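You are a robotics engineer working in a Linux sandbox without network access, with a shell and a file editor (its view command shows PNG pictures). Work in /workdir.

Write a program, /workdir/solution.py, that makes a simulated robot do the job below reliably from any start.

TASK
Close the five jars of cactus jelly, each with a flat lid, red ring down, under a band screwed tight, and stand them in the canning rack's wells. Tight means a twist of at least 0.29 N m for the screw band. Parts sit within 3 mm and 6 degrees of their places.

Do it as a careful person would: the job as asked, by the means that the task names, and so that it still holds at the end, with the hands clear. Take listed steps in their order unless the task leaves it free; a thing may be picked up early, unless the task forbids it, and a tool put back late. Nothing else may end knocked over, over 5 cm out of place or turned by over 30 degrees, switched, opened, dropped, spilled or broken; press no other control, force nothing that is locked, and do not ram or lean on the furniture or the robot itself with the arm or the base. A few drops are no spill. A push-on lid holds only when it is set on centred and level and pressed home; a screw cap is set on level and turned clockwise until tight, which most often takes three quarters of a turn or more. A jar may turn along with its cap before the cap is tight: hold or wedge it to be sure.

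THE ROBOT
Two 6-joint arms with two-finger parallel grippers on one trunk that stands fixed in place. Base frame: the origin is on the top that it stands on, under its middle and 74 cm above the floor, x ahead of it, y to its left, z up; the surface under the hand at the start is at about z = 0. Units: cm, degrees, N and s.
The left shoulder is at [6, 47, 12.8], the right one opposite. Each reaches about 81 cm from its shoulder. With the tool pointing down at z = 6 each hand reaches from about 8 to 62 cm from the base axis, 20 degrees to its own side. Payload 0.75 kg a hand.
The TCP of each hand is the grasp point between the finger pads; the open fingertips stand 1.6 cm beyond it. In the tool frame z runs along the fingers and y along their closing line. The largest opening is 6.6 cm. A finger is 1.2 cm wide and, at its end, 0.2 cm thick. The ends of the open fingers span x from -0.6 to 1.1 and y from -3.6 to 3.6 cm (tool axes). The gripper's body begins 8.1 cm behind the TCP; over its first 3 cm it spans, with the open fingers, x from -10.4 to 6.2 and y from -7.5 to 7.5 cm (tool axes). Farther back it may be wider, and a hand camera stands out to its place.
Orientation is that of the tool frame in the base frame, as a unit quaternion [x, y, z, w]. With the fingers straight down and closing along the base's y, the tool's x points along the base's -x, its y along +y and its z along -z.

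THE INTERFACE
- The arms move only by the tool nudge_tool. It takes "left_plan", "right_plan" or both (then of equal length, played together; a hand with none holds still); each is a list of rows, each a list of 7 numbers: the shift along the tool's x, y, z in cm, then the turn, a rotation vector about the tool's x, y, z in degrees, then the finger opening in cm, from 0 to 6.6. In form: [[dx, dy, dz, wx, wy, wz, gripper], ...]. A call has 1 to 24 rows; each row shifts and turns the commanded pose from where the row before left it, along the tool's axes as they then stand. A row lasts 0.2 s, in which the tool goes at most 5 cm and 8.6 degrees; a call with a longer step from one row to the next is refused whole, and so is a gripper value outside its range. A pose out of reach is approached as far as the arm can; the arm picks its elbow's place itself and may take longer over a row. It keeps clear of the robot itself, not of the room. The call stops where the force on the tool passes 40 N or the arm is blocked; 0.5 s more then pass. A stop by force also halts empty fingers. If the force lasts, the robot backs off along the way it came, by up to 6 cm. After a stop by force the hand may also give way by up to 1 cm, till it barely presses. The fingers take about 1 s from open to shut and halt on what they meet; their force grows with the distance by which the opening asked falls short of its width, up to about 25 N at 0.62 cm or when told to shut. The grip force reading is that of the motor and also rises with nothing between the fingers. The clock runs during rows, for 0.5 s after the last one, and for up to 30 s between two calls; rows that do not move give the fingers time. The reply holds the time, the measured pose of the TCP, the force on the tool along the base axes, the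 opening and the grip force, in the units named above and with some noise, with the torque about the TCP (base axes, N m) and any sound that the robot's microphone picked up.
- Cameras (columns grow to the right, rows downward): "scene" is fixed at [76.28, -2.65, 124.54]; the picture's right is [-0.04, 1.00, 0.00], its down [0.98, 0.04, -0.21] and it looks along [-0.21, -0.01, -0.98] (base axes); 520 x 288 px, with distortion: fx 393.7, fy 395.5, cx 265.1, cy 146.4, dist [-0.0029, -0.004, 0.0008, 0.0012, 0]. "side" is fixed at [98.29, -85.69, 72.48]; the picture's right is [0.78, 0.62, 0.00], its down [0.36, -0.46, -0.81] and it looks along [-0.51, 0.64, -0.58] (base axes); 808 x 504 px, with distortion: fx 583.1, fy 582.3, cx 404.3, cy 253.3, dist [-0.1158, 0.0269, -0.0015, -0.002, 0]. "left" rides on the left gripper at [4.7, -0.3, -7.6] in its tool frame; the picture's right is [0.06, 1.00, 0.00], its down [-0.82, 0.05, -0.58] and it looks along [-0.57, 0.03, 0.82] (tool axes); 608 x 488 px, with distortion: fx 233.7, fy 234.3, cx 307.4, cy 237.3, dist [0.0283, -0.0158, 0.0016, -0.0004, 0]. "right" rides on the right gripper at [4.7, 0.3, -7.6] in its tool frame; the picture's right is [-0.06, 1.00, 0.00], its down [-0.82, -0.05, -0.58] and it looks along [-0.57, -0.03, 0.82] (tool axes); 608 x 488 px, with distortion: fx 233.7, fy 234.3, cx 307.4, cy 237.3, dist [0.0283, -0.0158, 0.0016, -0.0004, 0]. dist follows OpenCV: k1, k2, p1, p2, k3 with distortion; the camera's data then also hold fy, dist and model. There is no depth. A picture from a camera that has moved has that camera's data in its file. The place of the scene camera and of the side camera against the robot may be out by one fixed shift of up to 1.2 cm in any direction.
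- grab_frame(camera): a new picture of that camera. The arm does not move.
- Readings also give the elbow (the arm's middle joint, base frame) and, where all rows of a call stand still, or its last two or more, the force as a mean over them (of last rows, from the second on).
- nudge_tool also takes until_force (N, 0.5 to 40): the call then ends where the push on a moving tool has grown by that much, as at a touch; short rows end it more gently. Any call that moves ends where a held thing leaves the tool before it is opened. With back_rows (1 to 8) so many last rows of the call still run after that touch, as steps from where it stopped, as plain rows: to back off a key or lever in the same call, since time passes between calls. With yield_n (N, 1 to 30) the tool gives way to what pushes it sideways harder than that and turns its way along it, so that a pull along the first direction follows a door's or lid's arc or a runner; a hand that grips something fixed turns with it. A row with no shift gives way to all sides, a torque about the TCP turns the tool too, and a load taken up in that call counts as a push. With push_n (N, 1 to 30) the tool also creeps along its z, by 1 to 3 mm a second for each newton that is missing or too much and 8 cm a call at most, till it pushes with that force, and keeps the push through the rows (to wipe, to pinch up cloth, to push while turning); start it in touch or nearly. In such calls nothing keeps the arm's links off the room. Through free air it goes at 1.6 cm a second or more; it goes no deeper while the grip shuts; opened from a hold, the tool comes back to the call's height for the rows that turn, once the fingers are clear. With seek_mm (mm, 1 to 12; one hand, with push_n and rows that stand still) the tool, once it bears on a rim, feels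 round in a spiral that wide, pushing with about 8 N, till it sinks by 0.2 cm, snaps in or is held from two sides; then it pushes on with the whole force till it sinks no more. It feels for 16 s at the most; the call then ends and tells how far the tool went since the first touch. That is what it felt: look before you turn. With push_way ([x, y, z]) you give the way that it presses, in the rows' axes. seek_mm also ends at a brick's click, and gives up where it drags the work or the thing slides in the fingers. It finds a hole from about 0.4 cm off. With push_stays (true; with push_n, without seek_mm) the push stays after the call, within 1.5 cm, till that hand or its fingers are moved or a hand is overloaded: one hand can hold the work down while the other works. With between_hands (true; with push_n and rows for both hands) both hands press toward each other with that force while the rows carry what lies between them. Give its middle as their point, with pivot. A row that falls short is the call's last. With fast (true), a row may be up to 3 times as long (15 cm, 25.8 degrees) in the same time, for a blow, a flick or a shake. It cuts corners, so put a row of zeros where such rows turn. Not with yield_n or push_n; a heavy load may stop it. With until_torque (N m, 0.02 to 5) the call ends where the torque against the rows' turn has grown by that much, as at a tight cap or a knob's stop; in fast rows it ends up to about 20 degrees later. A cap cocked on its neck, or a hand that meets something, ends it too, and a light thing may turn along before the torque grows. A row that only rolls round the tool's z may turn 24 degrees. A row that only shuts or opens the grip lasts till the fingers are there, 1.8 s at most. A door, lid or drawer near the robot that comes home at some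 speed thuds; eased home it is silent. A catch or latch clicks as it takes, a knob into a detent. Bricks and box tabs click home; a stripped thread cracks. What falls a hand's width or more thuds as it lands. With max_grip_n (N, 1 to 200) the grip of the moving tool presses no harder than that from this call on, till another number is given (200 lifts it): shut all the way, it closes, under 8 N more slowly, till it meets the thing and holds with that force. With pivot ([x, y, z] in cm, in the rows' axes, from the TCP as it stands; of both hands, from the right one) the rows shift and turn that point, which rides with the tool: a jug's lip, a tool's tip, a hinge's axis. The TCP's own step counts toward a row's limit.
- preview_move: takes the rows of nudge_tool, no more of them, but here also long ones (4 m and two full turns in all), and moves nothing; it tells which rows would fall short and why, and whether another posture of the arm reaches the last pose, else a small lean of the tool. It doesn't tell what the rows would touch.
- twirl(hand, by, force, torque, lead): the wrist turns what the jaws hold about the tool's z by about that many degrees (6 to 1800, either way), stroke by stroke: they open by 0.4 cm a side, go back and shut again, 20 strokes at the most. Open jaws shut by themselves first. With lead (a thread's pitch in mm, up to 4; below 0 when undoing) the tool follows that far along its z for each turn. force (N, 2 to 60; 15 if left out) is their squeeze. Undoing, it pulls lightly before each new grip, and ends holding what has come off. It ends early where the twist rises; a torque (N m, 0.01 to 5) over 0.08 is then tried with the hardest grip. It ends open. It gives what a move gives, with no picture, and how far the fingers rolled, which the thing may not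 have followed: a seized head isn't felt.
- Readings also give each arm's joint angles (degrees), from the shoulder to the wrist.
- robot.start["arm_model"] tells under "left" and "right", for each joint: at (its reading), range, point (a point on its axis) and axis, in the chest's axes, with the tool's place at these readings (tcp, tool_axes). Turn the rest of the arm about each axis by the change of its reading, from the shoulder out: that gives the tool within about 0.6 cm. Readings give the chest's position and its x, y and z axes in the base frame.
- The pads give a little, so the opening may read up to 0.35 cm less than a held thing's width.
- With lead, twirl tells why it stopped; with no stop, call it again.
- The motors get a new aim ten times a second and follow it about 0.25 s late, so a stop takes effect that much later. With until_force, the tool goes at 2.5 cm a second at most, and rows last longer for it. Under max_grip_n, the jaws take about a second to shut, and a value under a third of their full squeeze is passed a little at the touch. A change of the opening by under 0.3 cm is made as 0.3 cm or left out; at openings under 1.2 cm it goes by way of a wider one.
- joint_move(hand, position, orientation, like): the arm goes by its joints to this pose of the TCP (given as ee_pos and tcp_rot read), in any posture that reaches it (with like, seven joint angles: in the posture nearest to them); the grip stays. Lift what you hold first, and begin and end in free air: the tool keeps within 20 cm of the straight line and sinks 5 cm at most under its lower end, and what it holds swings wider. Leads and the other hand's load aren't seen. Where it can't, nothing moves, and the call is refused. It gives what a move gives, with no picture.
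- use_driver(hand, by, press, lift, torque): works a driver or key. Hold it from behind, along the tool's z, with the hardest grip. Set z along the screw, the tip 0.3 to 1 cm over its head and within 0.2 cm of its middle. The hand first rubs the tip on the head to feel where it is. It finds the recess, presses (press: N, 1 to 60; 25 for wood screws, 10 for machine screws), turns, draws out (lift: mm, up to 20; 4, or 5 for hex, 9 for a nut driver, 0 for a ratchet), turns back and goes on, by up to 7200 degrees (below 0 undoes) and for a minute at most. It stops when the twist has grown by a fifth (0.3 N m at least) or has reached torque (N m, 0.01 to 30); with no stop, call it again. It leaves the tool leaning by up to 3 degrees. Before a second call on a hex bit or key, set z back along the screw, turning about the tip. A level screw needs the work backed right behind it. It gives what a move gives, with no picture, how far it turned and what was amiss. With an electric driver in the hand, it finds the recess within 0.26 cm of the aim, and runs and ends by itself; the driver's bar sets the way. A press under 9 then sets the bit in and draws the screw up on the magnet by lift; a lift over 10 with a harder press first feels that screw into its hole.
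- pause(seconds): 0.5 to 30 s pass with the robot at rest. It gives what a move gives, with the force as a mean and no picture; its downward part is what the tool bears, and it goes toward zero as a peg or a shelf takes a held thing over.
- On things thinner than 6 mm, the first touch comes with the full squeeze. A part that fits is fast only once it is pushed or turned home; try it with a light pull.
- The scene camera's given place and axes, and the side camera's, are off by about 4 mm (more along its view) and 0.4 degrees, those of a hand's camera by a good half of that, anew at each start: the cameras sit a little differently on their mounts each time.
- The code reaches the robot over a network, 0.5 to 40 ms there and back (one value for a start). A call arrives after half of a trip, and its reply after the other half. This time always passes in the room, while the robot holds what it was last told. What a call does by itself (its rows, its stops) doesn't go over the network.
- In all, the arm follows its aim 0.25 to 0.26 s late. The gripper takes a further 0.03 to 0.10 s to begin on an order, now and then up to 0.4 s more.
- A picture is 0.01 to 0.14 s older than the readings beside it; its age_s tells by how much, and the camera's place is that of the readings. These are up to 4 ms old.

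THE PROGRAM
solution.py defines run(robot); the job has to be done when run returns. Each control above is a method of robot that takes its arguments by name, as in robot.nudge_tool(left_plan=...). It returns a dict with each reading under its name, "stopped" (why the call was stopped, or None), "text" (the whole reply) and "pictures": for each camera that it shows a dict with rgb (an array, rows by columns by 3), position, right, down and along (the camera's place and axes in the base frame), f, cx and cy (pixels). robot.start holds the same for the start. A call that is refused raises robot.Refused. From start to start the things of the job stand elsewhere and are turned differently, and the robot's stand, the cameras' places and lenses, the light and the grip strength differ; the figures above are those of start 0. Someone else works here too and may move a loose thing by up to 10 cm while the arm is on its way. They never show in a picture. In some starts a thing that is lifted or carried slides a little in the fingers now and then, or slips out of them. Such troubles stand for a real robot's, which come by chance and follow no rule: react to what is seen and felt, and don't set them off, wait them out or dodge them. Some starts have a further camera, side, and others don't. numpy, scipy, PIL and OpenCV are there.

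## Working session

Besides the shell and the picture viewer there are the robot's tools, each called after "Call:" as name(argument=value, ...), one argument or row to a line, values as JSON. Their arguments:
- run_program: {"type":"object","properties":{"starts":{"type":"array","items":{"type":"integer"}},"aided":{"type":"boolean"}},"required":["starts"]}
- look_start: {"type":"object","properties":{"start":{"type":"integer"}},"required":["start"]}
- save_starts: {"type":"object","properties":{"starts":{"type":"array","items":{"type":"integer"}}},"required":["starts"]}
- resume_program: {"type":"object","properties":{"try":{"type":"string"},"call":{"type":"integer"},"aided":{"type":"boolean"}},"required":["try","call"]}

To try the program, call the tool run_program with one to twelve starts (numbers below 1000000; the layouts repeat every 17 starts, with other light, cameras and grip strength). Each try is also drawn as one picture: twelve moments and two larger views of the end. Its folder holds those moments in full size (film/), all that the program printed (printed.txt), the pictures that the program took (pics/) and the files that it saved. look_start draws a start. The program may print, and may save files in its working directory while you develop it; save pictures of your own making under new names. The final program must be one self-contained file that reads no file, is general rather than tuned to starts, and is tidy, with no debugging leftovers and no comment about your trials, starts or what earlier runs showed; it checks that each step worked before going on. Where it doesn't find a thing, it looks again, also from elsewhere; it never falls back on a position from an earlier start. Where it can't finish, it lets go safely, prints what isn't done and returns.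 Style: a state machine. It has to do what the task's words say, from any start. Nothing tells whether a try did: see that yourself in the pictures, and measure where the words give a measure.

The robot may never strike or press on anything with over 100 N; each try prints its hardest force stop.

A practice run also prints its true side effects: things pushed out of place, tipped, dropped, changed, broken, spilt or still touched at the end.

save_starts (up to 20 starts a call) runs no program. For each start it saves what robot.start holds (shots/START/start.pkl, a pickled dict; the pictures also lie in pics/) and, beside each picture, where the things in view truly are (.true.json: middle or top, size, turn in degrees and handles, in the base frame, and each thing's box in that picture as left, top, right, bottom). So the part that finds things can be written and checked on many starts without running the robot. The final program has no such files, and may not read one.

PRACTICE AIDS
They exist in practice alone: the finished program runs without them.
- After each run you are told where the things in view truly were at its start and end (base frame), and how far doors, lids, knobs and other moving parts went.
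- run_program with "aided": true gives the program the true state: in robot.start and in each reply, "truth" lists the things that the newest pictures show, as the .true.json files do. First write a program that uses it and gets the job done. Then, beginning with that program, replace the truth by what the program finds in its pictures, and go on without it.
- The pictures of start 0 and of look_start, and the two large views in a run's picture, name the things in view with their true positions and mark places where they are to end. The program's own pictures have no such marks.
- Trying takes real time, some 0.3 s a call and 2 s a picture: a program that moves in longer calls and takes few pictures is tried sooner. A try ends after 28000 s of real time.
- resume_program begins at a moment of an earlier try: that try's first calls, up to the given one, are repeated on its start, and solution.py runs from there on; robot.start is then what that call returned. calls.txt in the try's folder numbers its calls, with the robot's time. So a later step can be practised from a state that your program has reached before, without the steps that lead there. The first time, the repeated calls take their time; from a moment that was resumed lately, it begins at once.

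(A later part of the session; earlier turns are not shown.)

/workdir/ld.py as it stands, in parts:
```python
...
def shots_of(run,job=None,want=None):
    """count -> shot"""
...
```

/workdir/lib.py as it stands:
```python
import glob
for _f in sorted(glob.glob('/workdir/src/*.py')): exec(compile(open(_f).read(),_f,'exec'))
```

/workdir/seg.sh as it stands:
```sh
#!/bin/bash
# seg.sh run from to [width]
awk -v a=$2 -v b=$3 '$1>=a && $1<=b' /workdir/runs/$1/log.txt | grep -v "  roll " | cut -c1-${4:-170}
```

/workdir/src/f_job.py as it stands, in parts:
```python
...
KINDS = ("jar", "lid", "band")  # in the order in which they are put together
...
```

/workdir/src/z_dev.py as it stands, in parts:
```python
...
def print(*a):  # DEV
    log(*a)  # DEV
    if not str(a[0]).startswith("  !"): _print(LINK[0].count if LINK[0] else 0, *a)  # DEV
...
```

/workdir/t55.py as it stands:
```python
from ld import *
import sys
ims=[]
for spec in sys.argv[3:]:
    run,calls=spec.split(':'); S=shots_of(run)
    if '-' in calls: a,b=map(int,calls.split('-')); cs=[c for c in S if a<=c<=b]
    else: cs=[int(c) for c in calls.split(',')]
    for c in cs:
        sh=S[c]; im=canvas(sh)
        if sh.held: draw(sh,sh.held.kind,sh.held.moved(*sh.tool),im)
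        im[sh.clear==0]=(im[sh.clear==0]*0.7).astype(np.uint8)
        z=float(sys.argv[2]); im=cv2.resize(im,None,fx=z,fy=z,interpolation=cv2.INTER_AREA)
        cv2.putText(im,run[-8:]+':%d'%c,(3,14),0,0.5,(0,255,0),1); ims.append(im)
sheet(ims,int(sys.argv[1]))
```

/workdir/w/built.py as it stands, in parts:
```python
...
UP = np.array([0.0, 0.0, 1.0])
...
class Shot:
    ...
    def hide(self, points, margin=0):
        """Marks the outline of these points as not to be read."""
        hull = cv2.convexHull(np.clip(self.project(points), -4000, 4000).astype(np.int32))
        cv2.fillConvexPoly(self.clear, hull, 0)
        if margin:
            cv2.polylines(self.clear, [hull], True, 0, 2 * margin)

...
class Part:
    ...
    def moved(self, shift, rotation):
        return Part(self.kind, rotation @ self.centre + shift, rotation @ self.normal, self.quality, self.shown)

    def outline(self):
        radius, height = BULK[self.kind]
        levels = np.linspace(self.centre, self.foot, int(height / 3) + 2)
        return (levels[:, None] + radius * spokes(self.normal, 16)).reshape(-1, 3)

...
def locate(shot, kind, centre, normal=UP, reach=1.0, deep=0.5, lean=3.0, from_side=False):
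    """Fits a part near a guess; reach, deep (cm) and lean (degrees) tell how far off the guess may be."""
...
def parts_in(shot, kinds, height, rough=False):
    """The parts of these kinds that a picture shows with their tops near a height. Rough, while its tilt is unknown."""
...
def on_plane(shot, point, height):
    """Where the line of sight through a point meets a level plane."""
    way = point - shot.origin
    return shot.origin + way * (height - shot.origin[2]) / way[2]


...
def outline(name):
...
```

```bash
cd /workdir && ./seg.sh 093_start215 120 260 150 | grep -v "^[0-9]* hold [a-z]* \[" | sed 's/  */ /g' | head -60; python - <<'E'
from ld import *
print([c for c in shots_of('093_start215') if 130<c<215])
E
```

```text
123 at [ 0.1 -0. -0.06] [1.9 0.6 3.6]
126 hold jar q 0.60 0.46 moved [ 0.06 0.03 -0.01] 0.1 w 6.18 33.1 ahead/up [-1.72 1.97] True
126 == bring_jar t 210 real 317
126 route 6.2 False 4 1.14
131 hold jar q 0.73 0.45 moved [-0.09 -0.16 0.01] 0.4 w 6.18 33.1 ahead/up [-1.92 1.97] True
139 == next_step t 233 real 375
139 == inspect_station t 233 real 375
142 work shows jar off 0.30 rise -0.59 lean 4.7
142 top jar [43.31 8.58 10.01] lean 4.7 q 0.52 0.87 | true [43.3, 9.0, 5.8] d [ 0.15 -0.79 -0.58] tilt 0
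142 == set_lid t 241 real 393
144 hold lid q 0.56 0.87 moved [ 0.02 -0.03 -0.03] 1.0 w 6.26 7.1 ahead/up [-1.33 1.21] True
144 under it [0.37 0.54 0.11] q 0.64 0.24
147 above [ 0.05 -0.22 0.31]
148 lowered [ 0.16 -0.32 0.63] [ 1. -2.6 7.6]
153 == inspect_station t 257 real 427
156 work shows lid off 0.29 rise 1.10 lean 2.6
156 top lid [43.8 8.86 11.1 ] lean 2.6 q 0.83 1.00 | true [43.9, 8.7, 10.7] d [-0.09 0.15 0.22] tilt 2
156 == take_band t 260 real 432
159 examine band [42.82 20.39 2.86] lean 0.4 q 0.68 1.00 | true [43.0, 20.2, 1.8] d [-0.19 0.19 0.23] tilt 0
168 hold band q 0.94 0.56 moved [-0.02 -0.02 0.11] 1.1 w 0.79 33.1 ahead/up [0.37 0.62] True
168 == set_band t 274 real 448
172 hold band q 0.72 0.55 moved [ 0.01 -0.05 -0.02] 0.6 w 0.79 33.3 ahead/up [0.42 0.56] True
172 under it [-0.11 -0.1 -0.68] q 0.32 0.39
172 Trouble: the jar is not where it was
172 == regroup t 279 real 458
172 == take_stock t 279 real 458
174 work shows lid off 0.31 rise 1.01 lean 2.5
174 top lid [43.73 8.82 11.02] lean 2.5 q 0.71 1.00 | true [43.9, 8.7, 10.7] d [-0.16 0.11 0.14] tilt 2
174 == next_step t 282 real 462
174 == inspect_station t 282 real 462
176 work shows lid off 0.33 rise 1.03 lean 2.4
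176 top lid [43.77 8.8 11.04] lean 2.4 q 0.69 1.00 | true [43.9, 8.7, 10.7] d [-0.12 0.1 0.16] tilt 2
176 == put_aside t 283 real 466
178 hold band q 0.95 0.54 moved [-0.04 0.03 -0.01] 0.3 w 0.79 32.7 ahead/up [0.36 0.53] True
183 == next_step t 293 real 479
183 == inspect_station t 293 real 479
187 work shows lid off 0.29 rise 1.09 lean 2.3
187 top lid [43.79 8.85 11.09] lean 2.3 q 0.83 1.00 | true [43.9, 8.7, 10.7] d [-0.1 0.15 0.21] tilt 2
187 == take_band t 298 real 487
190 examine band [44.58 21.62 2.81] lean 1.9 q 0.72 1.00 | true [44.7, 21.5, 1.8] d [-0.12 0.15 0.18] tilt 0
198 hold band q 0.92 0.56 moved [-0.04 0. 0.13] 0.5 w 0.8 33.6 ahead/up [0.37 0.61] True
198 == set_band t 312 real 502
201 hold band q 0.80 0.54 moved [-0. -0.06 0.04] 0.4 w 0.8 32.4 ahead/up [0.42 0.58] True
201 under it [-0.17 -0.13 -0.15] q 0.38 0.36
201 Trouble: the jar is not where it was
201 == regroup t 316 real 508
201 == take_stock t 316 real 508
203 work shows lid off 0.27 rise 1.06 lean 2.5
203 top lid [43.77 8.86 11.07] lean 2.5 q 0.66 1.00 | true [43.9, 8.7, 10.7] d [-0.12 0.16 0.19] tilt 2
203 == next_step t 319 real 514
203 == inspect_station t 319 real 514
205 work shows lid off 0.31 rise 0.99 lean 2.4
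205 top lid [43.77 8.82 10.99] lean 2.4 q 0.67 1.00 | true [43.9, 8.7, 10.7] d [-0.12 0.12 0.11] tilt 2
205 == put_aside t 322 real 519
207 hold band q 0.93 0.55 moved [-0.03 0.02 -0. ] 0.6 w 0.79 32.8 ahead/up [0.37 0.58] True
212 == next_step t 331 real 533
212 == inspect_station t 331 real 533
216 work shows lid off 0.29 rise 1.10 lean 2.3
216 top lid [43.8 8.86 11.11] lean 2.3 q 0.80 1.00 | true [43.9, 8.7, 10.7] d [-0.09 0.16 0.23] tilt 2
216 == take_band t 337 real 539
[131, 142, 144, 156, 159, 168, 172, 174, 176, 178, 187, 190, 198, 201, 203, 205, 207]
```

```bash
cd /workdir && cat src/d_find.py | sed -n 1,84p; grep -n "^def locate" -A22 src/b_vision.py | sed -n 1,75p; python t55.py 2 1 093_start215:142,144
```

```text
# ---------------------------------------------------------------- finding the parts

USUAL_TOP = {"lid": 2.58, "band": 2.65, "jar": 10.6}


def kind_by_colour(shot, centre, normal=UP):
    red, _, grey = colour_shares(shot, centre, normal, [0.6, 1.4, 2.1])
    _, gold_rim, grey_rim = colour_shares(shot, centre, normal, [3.0, 3.2, 3.4])
    if gold_rim > 0.35:
        return "band"
    if red > 0.15:
        return "jar"
    return "lid" if min(grey, grey_rim) > 0.5 else None


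def parts_in(shot, kinds, height, rough=False):
    """The parts of these kinds that a picture shows with their tops near a height. Rough, while its tilt is unknown."""
    found = []
    for centre, score in zip(*round_things(shot, height, 36)):
        kind, distance = kind_by_colour(shot, centre), size(centre - shot.origin)
        if score > 0.45 and kind in kinds:
            part = locate(shot, kind, centre, UP, 1.0, 0.1 * distance if rough else 1.6, 8.0)
            part = part if rough or distance > 30 else locate_tilted(shot, part)
            if part.quality > (0.48 if kind == "jar" else 0.35) and part.shown > 0.4:
                found.append(part)
    return found


def mouth_shows(shot, jar):
    """A jar's mouth has a pale rim or a golden band, while the wood shows through its foot."""
    out, closed = spokes(jar.normal, 36), jar.kind == "lying closed jar"
    back, radius = (0.85, 3.55) if closed else (0.27, 3.2)
    r, g, b = shot.colours((jar.centre - back * jar.normal + radius * out)[out @ unit(shot.origin - jar.centre) > 0.4]).T
    return np.median(1 - b / (1.6 * g + 6) if closed else b / (r + 15)) if len(r) > 2 else 0.7


def locate_lying(shot, kind, middle, yaw, floor, reach):
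    """Fits a jar that lies on its side, by its middle and the heading of its mouth."""
    radius, height = BULK[kind]
    for reach, deep, lean in ((reach, 0.6, 10.0), (0.5, 0.1, 3.0), (0.0, 0.1, 3.0)):
        jar = locate(shot, kind, middle + height / 2 * heading(yaw), heading(yaw), reach, deep, lean)
        middle, yaw = on_plane(shot, jar.middle, floor + radius), bearing(jar.normal)
    return Part(kind, middle + height / 2 * heading(yaw), heading(yaw), jar.quality, jar.shown)


def lying_jars_in(shot, kind, floor):
    """Patches of jelly are tried as jars on their sides, turned every way. floor gives the height under a point."""
    points, pixels = ground_plan(shot, BULK[kind][0], 26, 2)
    jelly = cv2.GaussianBlur(np.float32(jelly_share(shot.pick(shot.image, pixels)) > 0.8) * shot.shows(pixels), (0, 0), 6)
    found = []
    for middle in points[(jelly == cv2.dilate(jelly, np.ones((13, 13)))) & (jelly > 0.2)]:
        fits = [locate_lying(shot, kind, middle, yaw, floor(middle), 3.5) for yaw in range(0, 360, 20)]
        jar = max(fits, key=lambda fit: fit.quality * fit.shown)
        ways = [jar, locate_lying(shot, kind, jar.middle, bearing(-jar.normal), floor(middle), 0.6)]
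        found.append(max(ways, key=lambda way: mouth_shows(shot, way) + 0.3 * way.quality))
    return [jar for jar in found if jar.quality > 0.43 and jar.shown > 0.55]


def on_plane(shot, point, height):
    """Where the line of sight through a point meets a level plane."""
    way = point - shot.origin
    return shot.origin + way * (height - shot.origin[2]) / way[2]


def adjust(arm, shots, kinds):
    """Calibrates an arm by pictures of the parts as they lie."""
    places = {}
    for rough in (True, False):
        arm.model.sightings = []
        for shot in shots:
            arm.place(shot)
            for part in parts_in(shot, kinds, USUAL_TOP[kinds[0]], rough):
                at = on_plane(shot, part.centre, USUAL_TOP[part.kind])
                near = [key for key in places if key[0] == part.kind and apart(places[key], at) < 4.5]
                if part.shown > 0.6 and size(at - shot.origin) < (33 if rough else 38):
                    arm.note(shot, near[0] if near else (part.kind, at.tobytes()), [np.nan, np.nan, at[2]], part)
            if rough and arm.model.sightings:
                places = arm.model.calibrate()
    if len(arm.model.sightings) < 6:
        raise Trouble(f"the {arm.hand} camera sees too few parts to be calibrated")
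    arm.model.calibrate()
310:def locate_held(shot, held, slide, swivel):
311-    """Fits a part that is held, given in tool axes. Between the fingers it can only slide (cm) and swivel (degrees)."""
312-    (p, r), edges, pivot = shot.tool, edges_of(held.kind, True), PAD if held.kind == "band" else WAIST
313-    if held.kind != "band":
314-        held = held.moved(-EY * (held.centre + held.normal * ((pivot - held.centre) @ held.normal))[1], np.eye(3))
315-    sideways = unit(cross(EY, held.normal))
316-    for axis, span, far in ((EY, swivel, slide), (sideways, swivel / 3, 0.45), (EY, swivel / 2, slide / 2), (sideways, 4, 0.15)):
317-        slides, trials = box((-far, far), (0, 0), (-far, far), 0.15), []
318-        for angle in 2.0 * np.arange(-(span // 2), span // 2 + 1):
319-            part = held.moved(pivot - turn(axis, angle) @ pivot, turn(axis, angle))
320-            drawn = [edge_pixels(shot, edge, p + r @ part.centre, r @ part.normal, int(10 * edge[0]) + 4) for edge in edges]
321-            score = agreement(shot, edges, drawn, lambda points, _: shot.project(points + slides @ r.T), 2.2)
322-            score = score - 0.02 * np.linalg.norm(slides, axis=1) - 0.001 * abs(angle)
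323-            trials.append((score.max(), part.moved(slides[score.argmax()], np.eye(3))))
324-        held = max(trials, key=lambda trial: trial[0])[1]
325-    return locate(shot, held.kind, p + r @ held.centre, r @ held.normal, 0.0, 0.1, 2.0, True).moved(-r.T @ p, r.T)
326-
327-
328-def find_edges(shot, edges, centre, normal, span):
329-    """Points of the part's edges in view: place, outward way in the picture, the real edge's offset, its strength."""
330-    steps, found, whole = np.arange(-span - 0.5, span + 0.6, 0.5), [], 0
331-    for edge in edges:
332-        points, pixels, outward, facing = edge_pixels(shot, edge, centre, normal, int(26 * edge[0]) + 4)
--
341:def locate(shot, kind, centre, normal=UP, reach=1.0, deep=0.5, lean=3.0, from_side=False):
342-    """Fits a part near a guess; reach, deep (cm) and lean (degrees) tell how far off the guess may be."""
343-    edges, centre, normal = edges_of(kind, from_side), np.array(centre, float), unit(np.array(normal, float))
344-    if shot.depth(centre) < 4:
345-        return Part(kind, centre, normal)
346-    guess, sight, tips, slack = centre, unit(centre - shot.origin), spokes(normal, 4)[:2], max(deep, 0.05)
347-    while reach > 0.12:
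348-        centre = slide_search(shot, edges, centre, normal, reach, deep)
349-        reach, deep = reach / 4, deep / 2
350-    prior = np.vstack([np.r_[0.4 * sight / slack, 0, 0], np.eye(5)[3:] * 1.5 / lean, np.eye(5)[:3] * 0.3])
351-    for span in (2.5, 2.5, 2.0, 1.5, 1.5):
352-        points, outward, offset, strength, shown = find_edges(shot, edges, centre, normal, span)
353-        if np.sum(strength > 1.2) < 15:
354-            return Part(kind, centre, normal, 0.0, shown)
355-        pixels = shot.project(points)
356-        moves = np.sum((shot.project(points + 0.01 * np.eye(3)[:, None]) - pixels) * outward, 2).T / 0.01
357-        arms = (points - centre) * RADIAN
358-        rows = np.c_[moves, (arms @ normal)[:, None] * (moves @ tips.T) - (arms @ tips.T) * (moves @ normal)[:, None]]
359-        drift = np.r_[prior[:3] @ np.r_[guess - centre, -(tips @ normal) / RADIAN], 0, 0, 0]
360-        sure, x = np.where(strength > 1.2, np.abs(strength) / (np.abs(strength) + 3), 0), np.zeros(5)
361-        for scale in np.array([4, 2, 1, 1, 1]) * span / 4:
362-            weighted = rows.T * sure / (1 + ((rows @ x - offset) / scale) ** 2)
363-            x = np.linalg.solve(weighted @ rows + prior.T @ prior, weighted @ offset + prior.T @ drift)
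--
368:def locate_tilted(shot, part):
369-    """A part that has fitted poorly may lie at a slant."""
370-    def merit(fit):
371-        return fit.quality * min(fit.shown + 0.4, 1) + 0.05 * (fit is part)
372-
373-    best = part
374-    for slant, count, enough in ((15, 6, 0.58), (30, 9, 0.4)):
375-        if best.quality < enough:
376-            normals = [turn(axis, slant) @ part.normal for axis in spokes(part.normal, count)]
377-            best = max([best, *(locate(shot, part.kind, part.centre, normal, 0.8, 1.2, 12.0) for normal in normals)], key=merit)
378-    return best
379-
380-
381-def draw(shot, kind, seen, canvas, zoom=1, corner=(0, 0), colour=(0, 255, 0)):  # DEV
382-    for edge in edges_of(kind, True):  # DEV
383-        _, pixels, _, facing = edge_pixels(shot, edge, seen.centre, seen.normal, 40)  # DEV
384-        for p in ((pixels - corner + 0.5) * zoom - 0.5)[facing & shot.shows(pixels)]:  # DEV
385-            cv2.circle(canvas, (int(p[0] * 16), int(p[1] * 16)), 12, colour, -1, 8, 4)  # DEV
386-
387-
388-def ground_plan(shot, height, reach, scale=5):
389-    """The picture laid out on a level plane round the camera's foot: the plane's points and their pixels."""
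390-    steps = np.arange(-reach, reach, 1 / scale)
```

View /workdir/w/a.png

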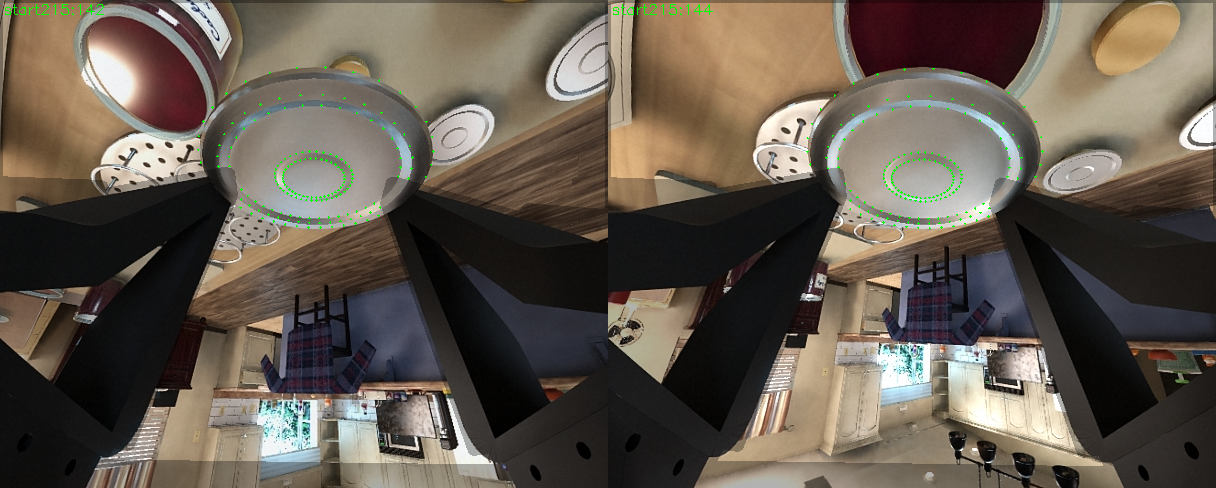

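```bash
cd /workdir && for r in runs/093_* runs/091_*; do echo -n "${r:5} J:"; grep "work shows jar" $r/log.txt | awk '{printf " %s/%s",$8,$10}' | cut -c1-70 | tr -d '\n'; echo -n "  L:"; grep "work shows lid" $r/log.txt | awk '{printf " %s",$8}' | cut -c1-50; done; python - <<'E'
from ld import *
S=shots_of('093_start215',want=lambda c,h:c in(142,144)); sh=S[142]; sh.hide(sh.held.moved(*sh.tool).outline(),4)
for h in (10.6,10.8,11.0):
    for t in parts_in(sh,KINDS,h): print(h,t.kind,t.centre,t.lean,t.quality)
for h in (10.3,10.6,10.9):
    t=locate(sh,'jar',on_plane(sh,np.array([43.31,8.58,10.01]),h),UP,0.6,0.3,2.0); print(h,t.centre,t.lean,t.quality,t.shown)
E
```

```text
093_start205 J: 0.30/0.8 0.26/0.7 0.25/0.9 0.25/0.8 0.24/0.4  L: 0.15 0.14 0.20 0.20 0.19
093_start207 J: 0.08/0.6 0.05/1.1 0.07/0.8 0.06/0.8 0.07/1.0  L: 0.21 0.20 0.18 0.20 0.20
093_start208 J: 0.09/0.2 0.08/1.4 0.07/1.1 0.09/1.1 0.10/1.2  L: 0.24 0.20 0.22 0.21 0.25
093_start210 J: 0.15/0.8 0.15/1.3  L: 0.17 0.17
093_start211 J: 0.21/0.8 0.19/1.1 0.19/1.0 0.17/1.1 0.15/1.2  L: 0.18 0.19 0.20 0.19 0.22
093_start212 J: 0.16/0.1  L: 0.23
093_start213 J: 0.10/0.6 0.17/0.5 0.16/1.1 0.19/0.7 0.16/1.7  L: 0.30 0.19 0.22 0.19 0.20
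093_start214 J: 0.09/0.2 0.12/0.9 0.11/1.1 0.13/0.8 0.08/0.9  L: 0.22 0.19 0.18 0.19 0.20
093_start215 J: -0.59/4.7  L: 1.10 1.01 1.03 1.09 1.06 0.99 1.10 1.07 1.07 1.06
093_start217 J: 0.14/0.4 0.20/1.1 0.21/1.1 0.18/1.0 0.16/1.2  L: 0.22 0.16 0.18 0.26 0.33
093_start218 J: 0.17/0.5 0.23/1.2  L: 0.20 0.15
093_start220 J: 0.11/0.7 0.09/1.3 -0.02/0.9 0.06/1.0 0.06/1.2  L: 0.19 0.39 0.39 0.31 0.33 0.35 0.38 0.19 0.21 0.21
091_start170 J: 0.11/1.1 0.16/0.7 0.19/0.5 0.18/0.5 0.23/1.0  L: 0.24 0.21 0.21 0.22 0.15
091_start172 J: 0.34/0.7 0.29/1.2 0.30/1.1 0.28/1.2 0.31/1.5  L: 0.12 0.17 0.16 0.17 0.15
091_start173 J: 0.11/0.6 0.07/1.0 0.06/0.9 0.10/0.8  L: 0.15 0.19 0.24 -0.91 -1.04 1.36 0.17
091_start175 J: 0.08/0.7 0.09/0.1 -0.01/0.2 -0.02/0.1 0.08/0.2 0.08/0.2 0.11/0.2  L: 0.20 0.20 0.19 0.20 0.24
091_start176 J: 0.20/0.7 0.21/0.9 0.22/1.1 0.21/0.9 0.18/1.0  L: 0.18 0.17 0.19 0.16 0.18
091_start177 J: 0.13/0.9  L: 0.21
091_start180 J: 0.20/0.5  L: 0.31 -1.46
091_start181 J: 0.06/0.4 0.14/1.6 -0.02/1.5 -0.01/1.6 0.11/1.6 0.14/1.7  L: 0.26 0.27 0.24 0.22 0.30 0.17
091_start182 J: 0.07/0.8 0.12/1.1 0.10/1.4 0.12/1.8 0.11/1.8  L: 0.27 0.23 0.23 0.19 0.20
091_start183 J: 0.18/1.1 0.04/1.1 -0.01/1.2 0.16/0.8 0.18/1.0 0.16/1.2 0.17/0.9 0.02/  L: 0.13 0.17 0.15 0.29 0.14
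091_start184 J: 0.30/0.8 0.31/0.9 0.33/0.7 0.33/1.1 0.34/0.9 -0.05/0.5 -0.05/0.6 0.02  L: 0.16 0.13 0.11 0.09 0.27
091_start185 J: -0.05/0.2 -0.03/2.0 0.02/1.3 -0.04/1.9 -0.04/2.2  L: 0.21 0.17 0.13 0.20 0.13
10.6 jar [43.31  8.59 10.01] 4.738979415214311 0.5174825174825175
10.6 lid [62.09 20.32  5.8 ] 9.683703512404794 0.43805309734513276
10.8 jar [43.31  8.59 10.01] 4.738205694065077 0.5174825174825175
10.8 lid [62.24 20.36  5.65] 9.263888322753452 0.4497816593886463
11.0 jar [43.31  8.58 10.01] 4.721161046056236 0.5174825174825175
11.0 lid [62.   20.31  5.87] 10.278669413120634 0.4622222222222222
10.3 [43.28  9.09 10.78] 0.9746368237131189 0.4825174825174825 0.8719512195121951
10.6 [43.28  9.11 10.79] 0.9066937575626378 0.4825174825174825 0.8719512195121951
10.9 [43.29  9.12 10.82] 0.9682615621301502 0.47183098591549294 0.8658536585365854
```

```bash
cd /workdir && grep -n "Trouble" runs/093_start220/log.txt | cut -d: -f2- | cut -c1-100; a=$(grep "work shows lid" runs/093_start220/log.txt | sed -n 2p | cut -d' ' -f1); ./seg.sh 093_start220 $((a-22)) $((a+140)) 140 | grep -v "^[0-9]* hold [a-z]* \[\|== next\|== insp\|== regr" | sed 's/  */ /g' | head -48
```

```text
251 Trouble: stopped in row 7 (right hand): the held thing left the tool
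393 Trouble: the fingers have missed the lid
411 Trouble: the fingers have missed the lid
431 Trouble: the jar is not where it was
615 Trouble: the jar is not where it was
1043 Trouble: stopped in row 6 (right hand): the held thing left the tool
1069 Trouble: the fingers have pushed the lying jar along
1095 Trouble: the fingers have pushed the lying jar along
1133 Trouble: the fingers have pushed the lying jar along
1156 Trouble: the fingers have pushed the lying jar along
1183 Trouble: the fingers have pushed the lying jar along
1217 Trouble: the fingers have pushed the lying jar along
1248 Trouble: the fingers have pushed the lying jar along
1274 Trouble: the fingers have pushed the lying jar along
343 hold lid q 0.33 0.80 moved [-0.02 0.01 -0.05] 0.8 w 6.24 8.5 ahead/up [-1.88 1.11] True
343 hold lid q 0.32 0.80 moved [ 0.01 0.01 -0.03] 1.9 w 6.24 8.5 ahead/up [-1.85 1.13] True
343 hold lid q 0.37 0.72 moved [ 0.44 -0.18 0.68] 14.1 w 6.24 8.5 ahead/up [-1.39 1.84] True
343 == set_lid t 550 real 881
347 hold lid q 0.39 0.76 moved [ 1.35 -1.42 -0.2 ] 1.5 w 6.24 8.2 ahead/up [-0.09 1.28] False
347 hold lid q 0.38 0.74 moved [-0.14 -0.68 -0.21] 2.5 w 6.24 8.2 ahead/up [-1.13 1.27] True
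347 hold lid q 0.42 0.91 moved [ 0.64 -2.27 -0.25] 1.5 w 6.24 8.2 ahead/up [0.59 1.23] True
347 under it [ 0.32 -0.38 0.07] q 0.42 1.00
354 above [-0.09 -0.03 -0.02]
355 lowered [ 0.22 -0.35 1.28] [-4.4 4. 12.8]
363 work shows lid off 1.04 rise 0.39 lean 4.9
363 top lid [40.8 9.68 11.07] lean 4.9 q 0.77 1.00 | true [40.6, 9.5, 10.8] d [0.21 0.19 0.09] tilt 5
363 == nudge_lid t 581 real 938
374 nudge [-0.13 0.03 0.06] [ 3.3 -3.1 2.3]
378 nudge [-0.03 -0.02 -0.05] [-2.3 3.4 -3. ]
379 nudge [-0.02 -0.16 -0.05] [ 8.5 -8.2 0.3]
380 nudge [-0. -0.02 0.1 ] [ 1.5 -1.2 -4. ]
383 work shows lid off 0.22 rise 0.39 lean 4.6
383 top lid [41.16 8.54 11.08] lean 4.6 q 0.74 1.00 | true [41.0, 8.3, 10.8] d [0.17 0.24 0.1 ] tilt 5
383 == take_lid t 606 real 970
389 at [ 0.26 0.13 -0.01] [ 5.6 -6.2 -1.2]
390 w 6.5
393 Trouble: the fingers have missed the lid
394 == take_stock t 622 real 990
396 work shows lid off 0.04 rise 0.31 lean 4.0
396 top lid [40.94 8.65 11. ] lean 4.0 q 0.83 1.00 | true [40.8, 8.5, 10.8] d [0.15 0.15 0.02] tilt 4
398 work shows lid off 0.05 rise 0.33 lean 4.2
398 top lid [40.92 8.66 11.01] lean 4.2 q 0.84 1.00 | true [40.8, 8.5, 10.8] d [0.14 0.16 0.03] tilt 4
398 == take_lid t 626 real 996
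407 at [-0.1 0.02 0.04] [ 6.2 -7.6 -1.2]
408 w 6.5
411 Trouble: the fingers have missed the lid
412 == take_stock t 646 real 1020
414 work shows lid off 0.37 rise 0.35 lean 3.6
414 top lid [40.61 8.65 11.04] lean 3.6 q 0.74 1.00 | true [40.4, 8.4, 10.7] d [0.22 0.25 0.16] tilt 4
416 work shows lid off 0.32 rise 0.38 lean 3.5
416 top lid [40.65 8.61 11.07] lean 3.5 q 0.71 1.00 | true [40.4, 8.4, 10.7] d [0.26 0.21 0.19] tilt 4
416 == take_lid t 651 real 1027
423 at [ 0.22 -0.04 0.21] [ 6.2 -8.6 -2.4]
426 hold lid q 0.33 0.92 moved [-0.05 -0.08 -0.04] 1.3 w 6.31 7.9 ahead/up [-1.42 0.49] True
426 hold lid q 0.43 0.91 moved [-0.25 -0.01 0.05] 2.7 w 6.31 7.9 ahead/up [-1.61 0.58] True
426 hold lid q 0.33 0.83 moved [ 1.58 -0.15 0.32] 22.3 w 6.31 7.9 ahead/up [0.21 0.85] True
426 == set_lid t 665 real 1044
431 hold lid q 0.50 0.93 moved [-0.18 0.05 -0.03] 0.9 w 6.31 7.6 ahead/up [-1.75 0.61] True
431 under it [-0.72 -0.2 -0.42] q 0.58 0.45
431 Trouble: the jar is not where it was
431 == put_aside t 674 real 1060
435 hold lid q 0.51 0.91 moved [0.07 0.08 0.05] 0.2 w 6.31 7.3 ahead/up [-1.69 0.65] True
```

```bash
cd /workdir && ./seg.sh 093_start220 1043 1135 170 | grep -v "== next\|== regr" | sed 's/  */ /g' | head -48; python t55.py 3 0.7 093_start220:343,1055-1070
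```

```text
1043 ! stop 1043 ['right_ee_pos: [39.88, 12.51, 17.95]', 'right_contact_force: [-2.9, -2.4, -0.4]', 'right_gripper_width: 4.99', 'right_elbow: [19.11, -27.89, 32.8]', "
1043 Trouble: stopped in row 6 (right hand): the held thing left the tool
1044 == find_work t 1587 real 2547
1046 found lying closed jar [40.75 22.19 4.5 ] lean 90.0 q 0.48 0.94 | true [40.4, 16.7, 4.5] d [-0.07 0.29 0. ] tilt 88
1046 == stand_up t 1590 real 2551
1049 lying lying closed jar [40.93 22.06 4.5 ] lean 90.0 q 0.68 1.00 | true [40.4, 16.7, 4.5] d [0.13 0.15 0. ] tilt 88
1049 == take_by_body t 1599 real 2559
1049 grip [ 0. 10. -0.] -7.950701769545784 4.090159225776377
1054 lying lying closed jar [41.01 22.08 4.5 ] lean 90.0 q 0.44 1.00 | true [40.4, 16.7, 4.5] d [0.15 0.18 0. ] tilt 88
1066 foot [0.35 0.05 0.2 ] 0.589041095890411 0.9125
1066 lying closed jar [41.01 22.08 4.5 ] lean 90.0 q 0.44 1.00 | true [40.3, 16.7, 4.5] d [0.25 0.18 0. ] tilt 88
1068 foot [0.85 0.37 0.17] 0.0 0.65
1068 lying closed jar [41.01 22.08 4.5 ] lean 90.0 q 0.44 1.00 | true [40.2, 16.8, 4.5] d [0.35 0.08 0. ] tilt 88
1069 Trouble: the fingers have pushed the lying jar along
1070 == find_work t 1631 real 2602
1078 found lying closed jar [40.7 22. 4.5] lean 90.0 q 0.63 1.00 | true [40.5, 16.6, 4.5] d [0.07 0.18 0. ] tilt 88
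1078 == stand_up t 1645 real 2621
1080 lying lying closed jar [40.72 22.02 4.5 ] lean 90.0 q 0.67 1.00 | true [40.5, 16.6, 4.5] d [0.11 0.2 0. ] tilt 88
1080 == take_by_body t 1648 real 2624
1080 grip [-0. 10. -0.] -7.950701769545783 3.827566013311989
1085 lying lying closed jar [40.81 22.01 4.5 ] lean 90.0 q 0.47 1.00 | true [40.5, 16.6, 4.5] d [0.12 0.2 0. ] tilt 88
1094 foot [ 1.13 0.01 -0.41] 0.0 0.5625
1094 lying closed jar [40.81 22.01 4.5 ] lean 90.0 q 0.47 1.00 | true [39.7, 18.2, 4.5] d [ 0.92 -1.4 0. ] tilt 88
1095 Trouble: the fingers have pushed the lying jar along
1096 == find_work t 1672 real 2658
1104 found lying closed jar [39.11 23.38 4.5 ] lean 90.0 q 0.51 1.00 | true [39.8, 18.1, 4.5] d [0.14 0.13 0. ] tilt 88
1104 == stand_up t 1687 real 2676
1106 lying lying closed jar [39.09 23.48 4.5 ] lean 90.0 q 0.62 1.00 | true [39.8, 18.1, 4.5] d [0.16 0.23 0. ] tilt 88
1106 == take_by_body t 1690 real 2680
1106 grip [-0. 10. 0.] -7.950701769545784 2.8678737536074124
1111 lying lying closed jar [39.16 23.35 4.5 ] lean 90.0 q 0.45 1.00 | true [39.8, 18.1, 4.5] d [0.26 0.11 0. ] tilt 88
1130 foot [ 0.32 -0.07 -0.06] 0.9571428571428572 0.875
1130 lying closed jar [39.16 23.35 4.5 ] lean 90.0 q 0.45 1.00 | true [39.5, 18.5, 4.5] d [ 0.56 -0.29 0. ] tilt 88
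1132 foot [ 0.62 0.64 -0.13] 0.0 0.7
1132 lying closed jar [39.16 23.35 4.5 ] lean 90.0 q 0.45 1.00 | true [39.5, 18.6, 4.5] d [ 0.56 -0.39 0. ] tilt 88
1133 Trouble: the fingers have pushed the lying jar along
1134 == find_work t 1729 real 2737Traceback (most recent call last):
  File "/workdir/t55.py", line 6, in <module>
    if '-' in calls: a,b=map(int,calls.split('-')); cs=[c for c in S if a<=c<=b]
                     ^^^
ValueError: invalid literal for int() with base 10: '343,1055'
```

View /workdir/w/a.png

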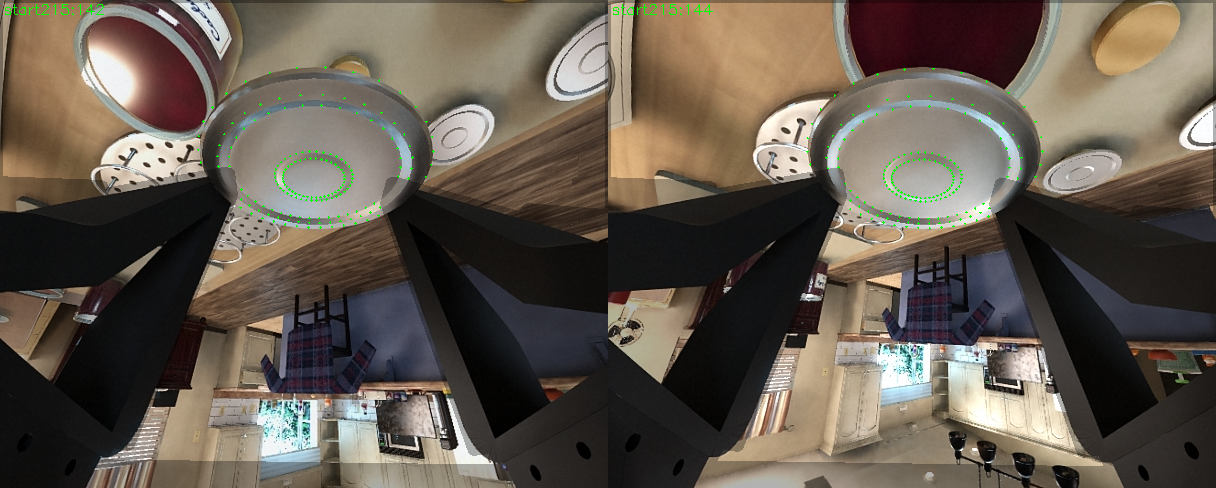

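```bash
cd /workdir && python t55.py 3 0.7 093_start220:343,1054,1066,1068,1094,1132; grep -n "jar's foot" -B1 -A3 src/b_vision.py | cut -c1-200; grep "foot \[" runs/093_start220/log.txt runs/093_start212/log.txt runs/09[01]_*/log.txt | grep -v probe | sed 's/runs.//; s/.log.txt//; s/  */ /g' | cut -c1-62 | paste - - | head -20
```

```text
24-                         (3.5, -0.1, 0.0, NEAR, GOLD, 0), (3.55, -0.3, 1.2, WALL, GOLD, -1)],
25:    "jar's foot": [(2.95, 0.0, 0.0, ALL, GREY, 0)],
26-    "well": [(3.75, 0.0, 0.18, ALL, GREY, 0), (3.75, 0.0, -0.18, ALL, GREY, 0)],
27-}
28-# The edges that a jar shows from the side, counted from its foot.
093_start220:1066 foot [0.35 0.05 0.2 ] 0.589041095890411 0.91	093_start220:1068 foot [0.85 0.37 0.17] 0.0 0.65
093_start220:1094 foot [ 1.13 0.01 -0.41] 0.0 0.5625	093_start220:1130 foot [ 0.32 -0.07 -0.06] 0.9571428571428572 
093_start220:1132 foot [ 0.62 0.64 -0.13] 0.0 0.7	093_start220:1155 foot [1.05 0.18 0.15] 0.0 0.5125
093_start220:1182 foot [0.19 0.69 0.5 ] 0.4050632911392405 0.9	093_start220:1216 foot [ 1.14 -0.32 -0.01] 0.48936170212765956
093_start220:1247 foot [ 0.18 0.12 -0.33] 0.4625 1.0	093_start220:1271 foot [ 0.92 -0.02 0.29] 0.5777777777777777 0
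093_start220:1273 foot [ 0.79 -0.04 0.17] 0.0 0.675	093_start212:292 foot [ 0.57 -0.13 0.28] 0.3191489361702128 0.
093_start212:331 foot [-0.21 -0.04 0.61] 0.5757575757575758 0.	093_start212:333 foot [ 0.61 -0.11 -0.49] 0.0 0.7
091_start176:1330 foot [-0.14 0.51 0.19] 0.8875 1.0	091_start176:1332 foot [ 0.42 0.53 -0.14] 0.2807017543859649 0
091_start176:1372 foot [-0.17 0.32 0.2 ] 0.925 1.0	091_start176:1374 foot [0.98 0.07 0.37] 0.0 0.775
091_start176:1453 foot [0.41 0.07 0.25] 0.8507462686567164 0.8	
```

View /workdir/w/a.png

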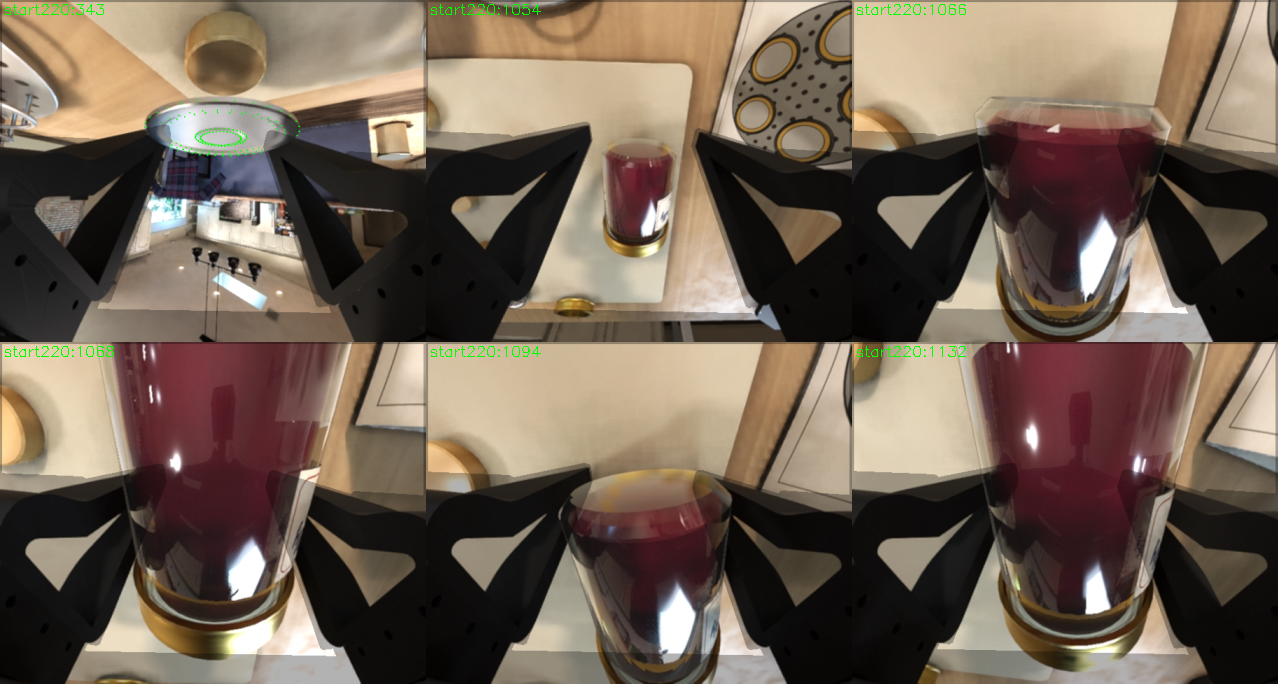

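```bash
cd /workdir && grep -A1 " foot \[" runs/093_start220/log.txt | grep -v probe | grep -A1 "^[0-9]* foot" | grep "true" | sed 's/.*| //' ; ./seg.sh 093_start212 262 420 170 | grep -v "== next\|== regr" | sed 's/  */ /g' | head -34; ./seg.sh 093_start210 677 706 150 | sed 's/  */ /g' | head -20; python t55.py 3 0.7 093_start212:274,292,331,333 093_start210:706,708
```

```text
true [40.3, 16.7, 4.5] d [0.25 0.18 0.  ] tilt 88
true [40.2, 16.8, 4.5] d [0.35 0.08 0.  ] tilt 88
true [39.7, 18.2, 4.5] d [ 0.92 -1.4   0.  ] tilt 88
true [39.5, 18.5, 4.5] d [ 0.56 -0.29  0.  ] tilt 88
true [39.5, 18.6, 4.5] d [ 0.56 -0.39  0.  ] tilt 88
true [37.9, 20.3, 4.5] d [ 1.97 -1.75  0.  ] tilt 88
true [37.6, 20.7, 4.5] d [ 0.64 -0.19  0.  ] tilt 88
true [37.0, 20.7, 4.4] d [0.79 0.11 0.1 ] tilt 90
true [38.2, 21.1, 4.5] d [ 0.6  -0.14  0.  ] tilt 88
true [37.6, 21.1, 4.5] d [ 0.79  0.04 -0.  ] tilt 89
true [38.0, 21.4, 4.5] d [ 0.39 -0.26 -0.  ] tilt 88
271 ! stop 271 ['right_ee_pos: [44.28, -17.81, 13.93]', 'right_contact_force: [-1.7, -0.3, 0.4]', 'right_gripper_width: 4.96', 'right_elbow: [14.09, -43.1, 42.09]', "ri
271 Trouble: stopped in row 11 (right hand): the held thing left the tool
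273 == find_work t 471 real 762
275 found lying closed jar [ 32.39 -12.16 3.5 ] lean 90.0 q 0.60 0.69 | true [34.7, -16.9, 3.5] d [-0.34 -0.09 0. ] tilt 88
275 == stand_up t 475 real 770
277 lying lying closed jar [ 32.52 -12.21 3.5 ] lean 90.0 q 0.45 1.00 | true [34.7, -16.9, 3.5] d [-0.19 -0.13 0. ] tilt 88
277 == take_by_body t 479 real 774
277 ! little room right 0.28
277 grip [-12.97 9.96 -1.13] -7.950701769545783 0.27860250266616005
280 lying lying closed jar [ 32.38 -11.73 3.5 ] lean 90.0 q 0.34 1.00 | true [34.7, -16.9, 3.5] d [-0.52 0.27 0. ] tilt 88
292 foot [ 0.57 -0.13 0.28] 0.3191489361702128 0.5875
292 lying closed jar [ 32.38 -11.73 3.5 ] lean 90.0 q 0.34 1.00 | true [34.7, -16.8, 3.5] d [-0.52 0.17 0. ] tilt 88
293 Trouble: the fingers have pushed the lying jar along
294 == find_work t 503 real 805
296 found lying closed jar [ 32.58 -11.89 3.5 ] lean 90.0 q 0.58 0.62 | true [34.3, -16.9, 3.5] d [-0.32 -0.02 0. ] tilt 88
296 == stand_up t 507 real 810
298 lying lying closed jar [ 32.61 -12.01 3.5 ] lean 90.0 q 0.51 1.00 | true [34.3, -16.9, 3.5] d [-0.18 -0.1 0. ] tilt 88
299 ! little room right 0.89
305 rolled lying closed jar [ 32.61 -12.01 3.5 ] lean 90.0 q 0.51 1.00 | true [35.7, -16.2, 3.5] d [-1.58 -0.8 0. ] tilt 88
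305 Trouble: the fingers had no room round the lying jar
307 == find_work t 533 real 843
310 found lying closed jar [ 33.42 -11.59 3.5 ] lean 90.0 q 0.60 0.83 | true [35.7, -16.2, 3.5] d [-0.24 -0.2 0. ] tilt 88
310 == stand_up t 539 real 851
313 lying lying closed jar [ 33.47 -11.61 3.5 ] lean 90.0 q 0.44 1.00 | true [35.7, -16.2, 3.5] d [-0.2 -0.22 0. ] tilt 88
313 == take_by_body t 544 real 855
313 ! little room right 1.20
313 grip [-12.97 9.96 -1.13] -7.950701769545784 1.1996825376769826
320 lying lying closed jar [ 33.06 -11.42 3.5 ] lean 90.0 q 0.46 1.00 | true [35.7, -16.2, 3.5] d [-0.46 0.04 0. ] tilt 88
331 foot [-0.21 -0.04 0.61] 0.5757575757575758 0.825
331 lying closed jar [ 33.06 -11.42 3.5 ] lean 90.0 q 0.46 1.00 | true [35.7, -16.2, 3.5] d [-0.46 0.04 0. ] tilt 88
333 foot [ 0.61 -0.11 -0.49] 0.0 0.7
333 lying closed jar [ 33.06 -11.42 3.5 ] lean 90.0 q 0.46 1.00 | true [35.5, -16.2, 3.5] d [-0.26 0.04 0. ] tilt 88
334 Trouble: the fingers have pushed the lying jar along
335 == find_work t 575 real 893
677 work shows band off 0.42 rise 0.60 lean 1.0
677 top band [46.03 -1.01 11. ] lean 1.0 q 0.81 1.00 | true [46.0, -0.9, 10.0] d [ 0.02 -0.1 0.17] tilt 0
677 plan [('0.17', 4, 'r', 32), ('0.45', 1, 'l', 62), ('0.34', 3, 'l', 54), ('0.56', 2, 'l', 32)]
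677 == take_closed_jar t 1078 real 1823
680 well 4 [ 50.62 -16.01 3.65] moved [0.02 0.31 0. ] [-0.01 -0.04 -0.12] {1: 0.49, 3: 0.54, 4: 0.65}
682 closed [-0.05 0.22 -0.35] q 0.63 1.00
685 closed [0.05 0.01 0.03] q 0.66 0.58
697 at [-0.01 -0.06 0.11] [1.1 0.4 1.5]
699 == stow t 1112 real 1861
699 route 6.2 True 6 0.50
700 ! stop 700 ['right_ee_pos: [47.83, 3.04, 13.26]', 'right_contact_force: [-0.7, -2.4, -0.5]', 'right_gripper_width: 5.0', 'right_elbow: [20.79, -
700 Trouble: stopped in row 1 (right hand): the held thing left the tool
700 == regroup t 1115 real 1865
702 == next_step t 1118 real 1868
702 == find_work t 1118 real 1868
704 == next_step t 1120 real 1872
704 == inspect_closed_jar t 1120 real 1872
706 work shows band off 0.37 rise 0.12 lean 40.4
706 top band [43.3 -5.3 10.52] lean 40.4 q 0.69 1.00 | true [43.6, -5.0, 10.1] d [-0.01 0.15 -0.22] tilt 41
706 Trouble: the closed jar stands askewTraceback (most recent call last):
  File "/workdir/t55.py", line 9, in <module>
    sh=S[c]; im=canvas(sh)
       ~^^^
KeyError: 274
```

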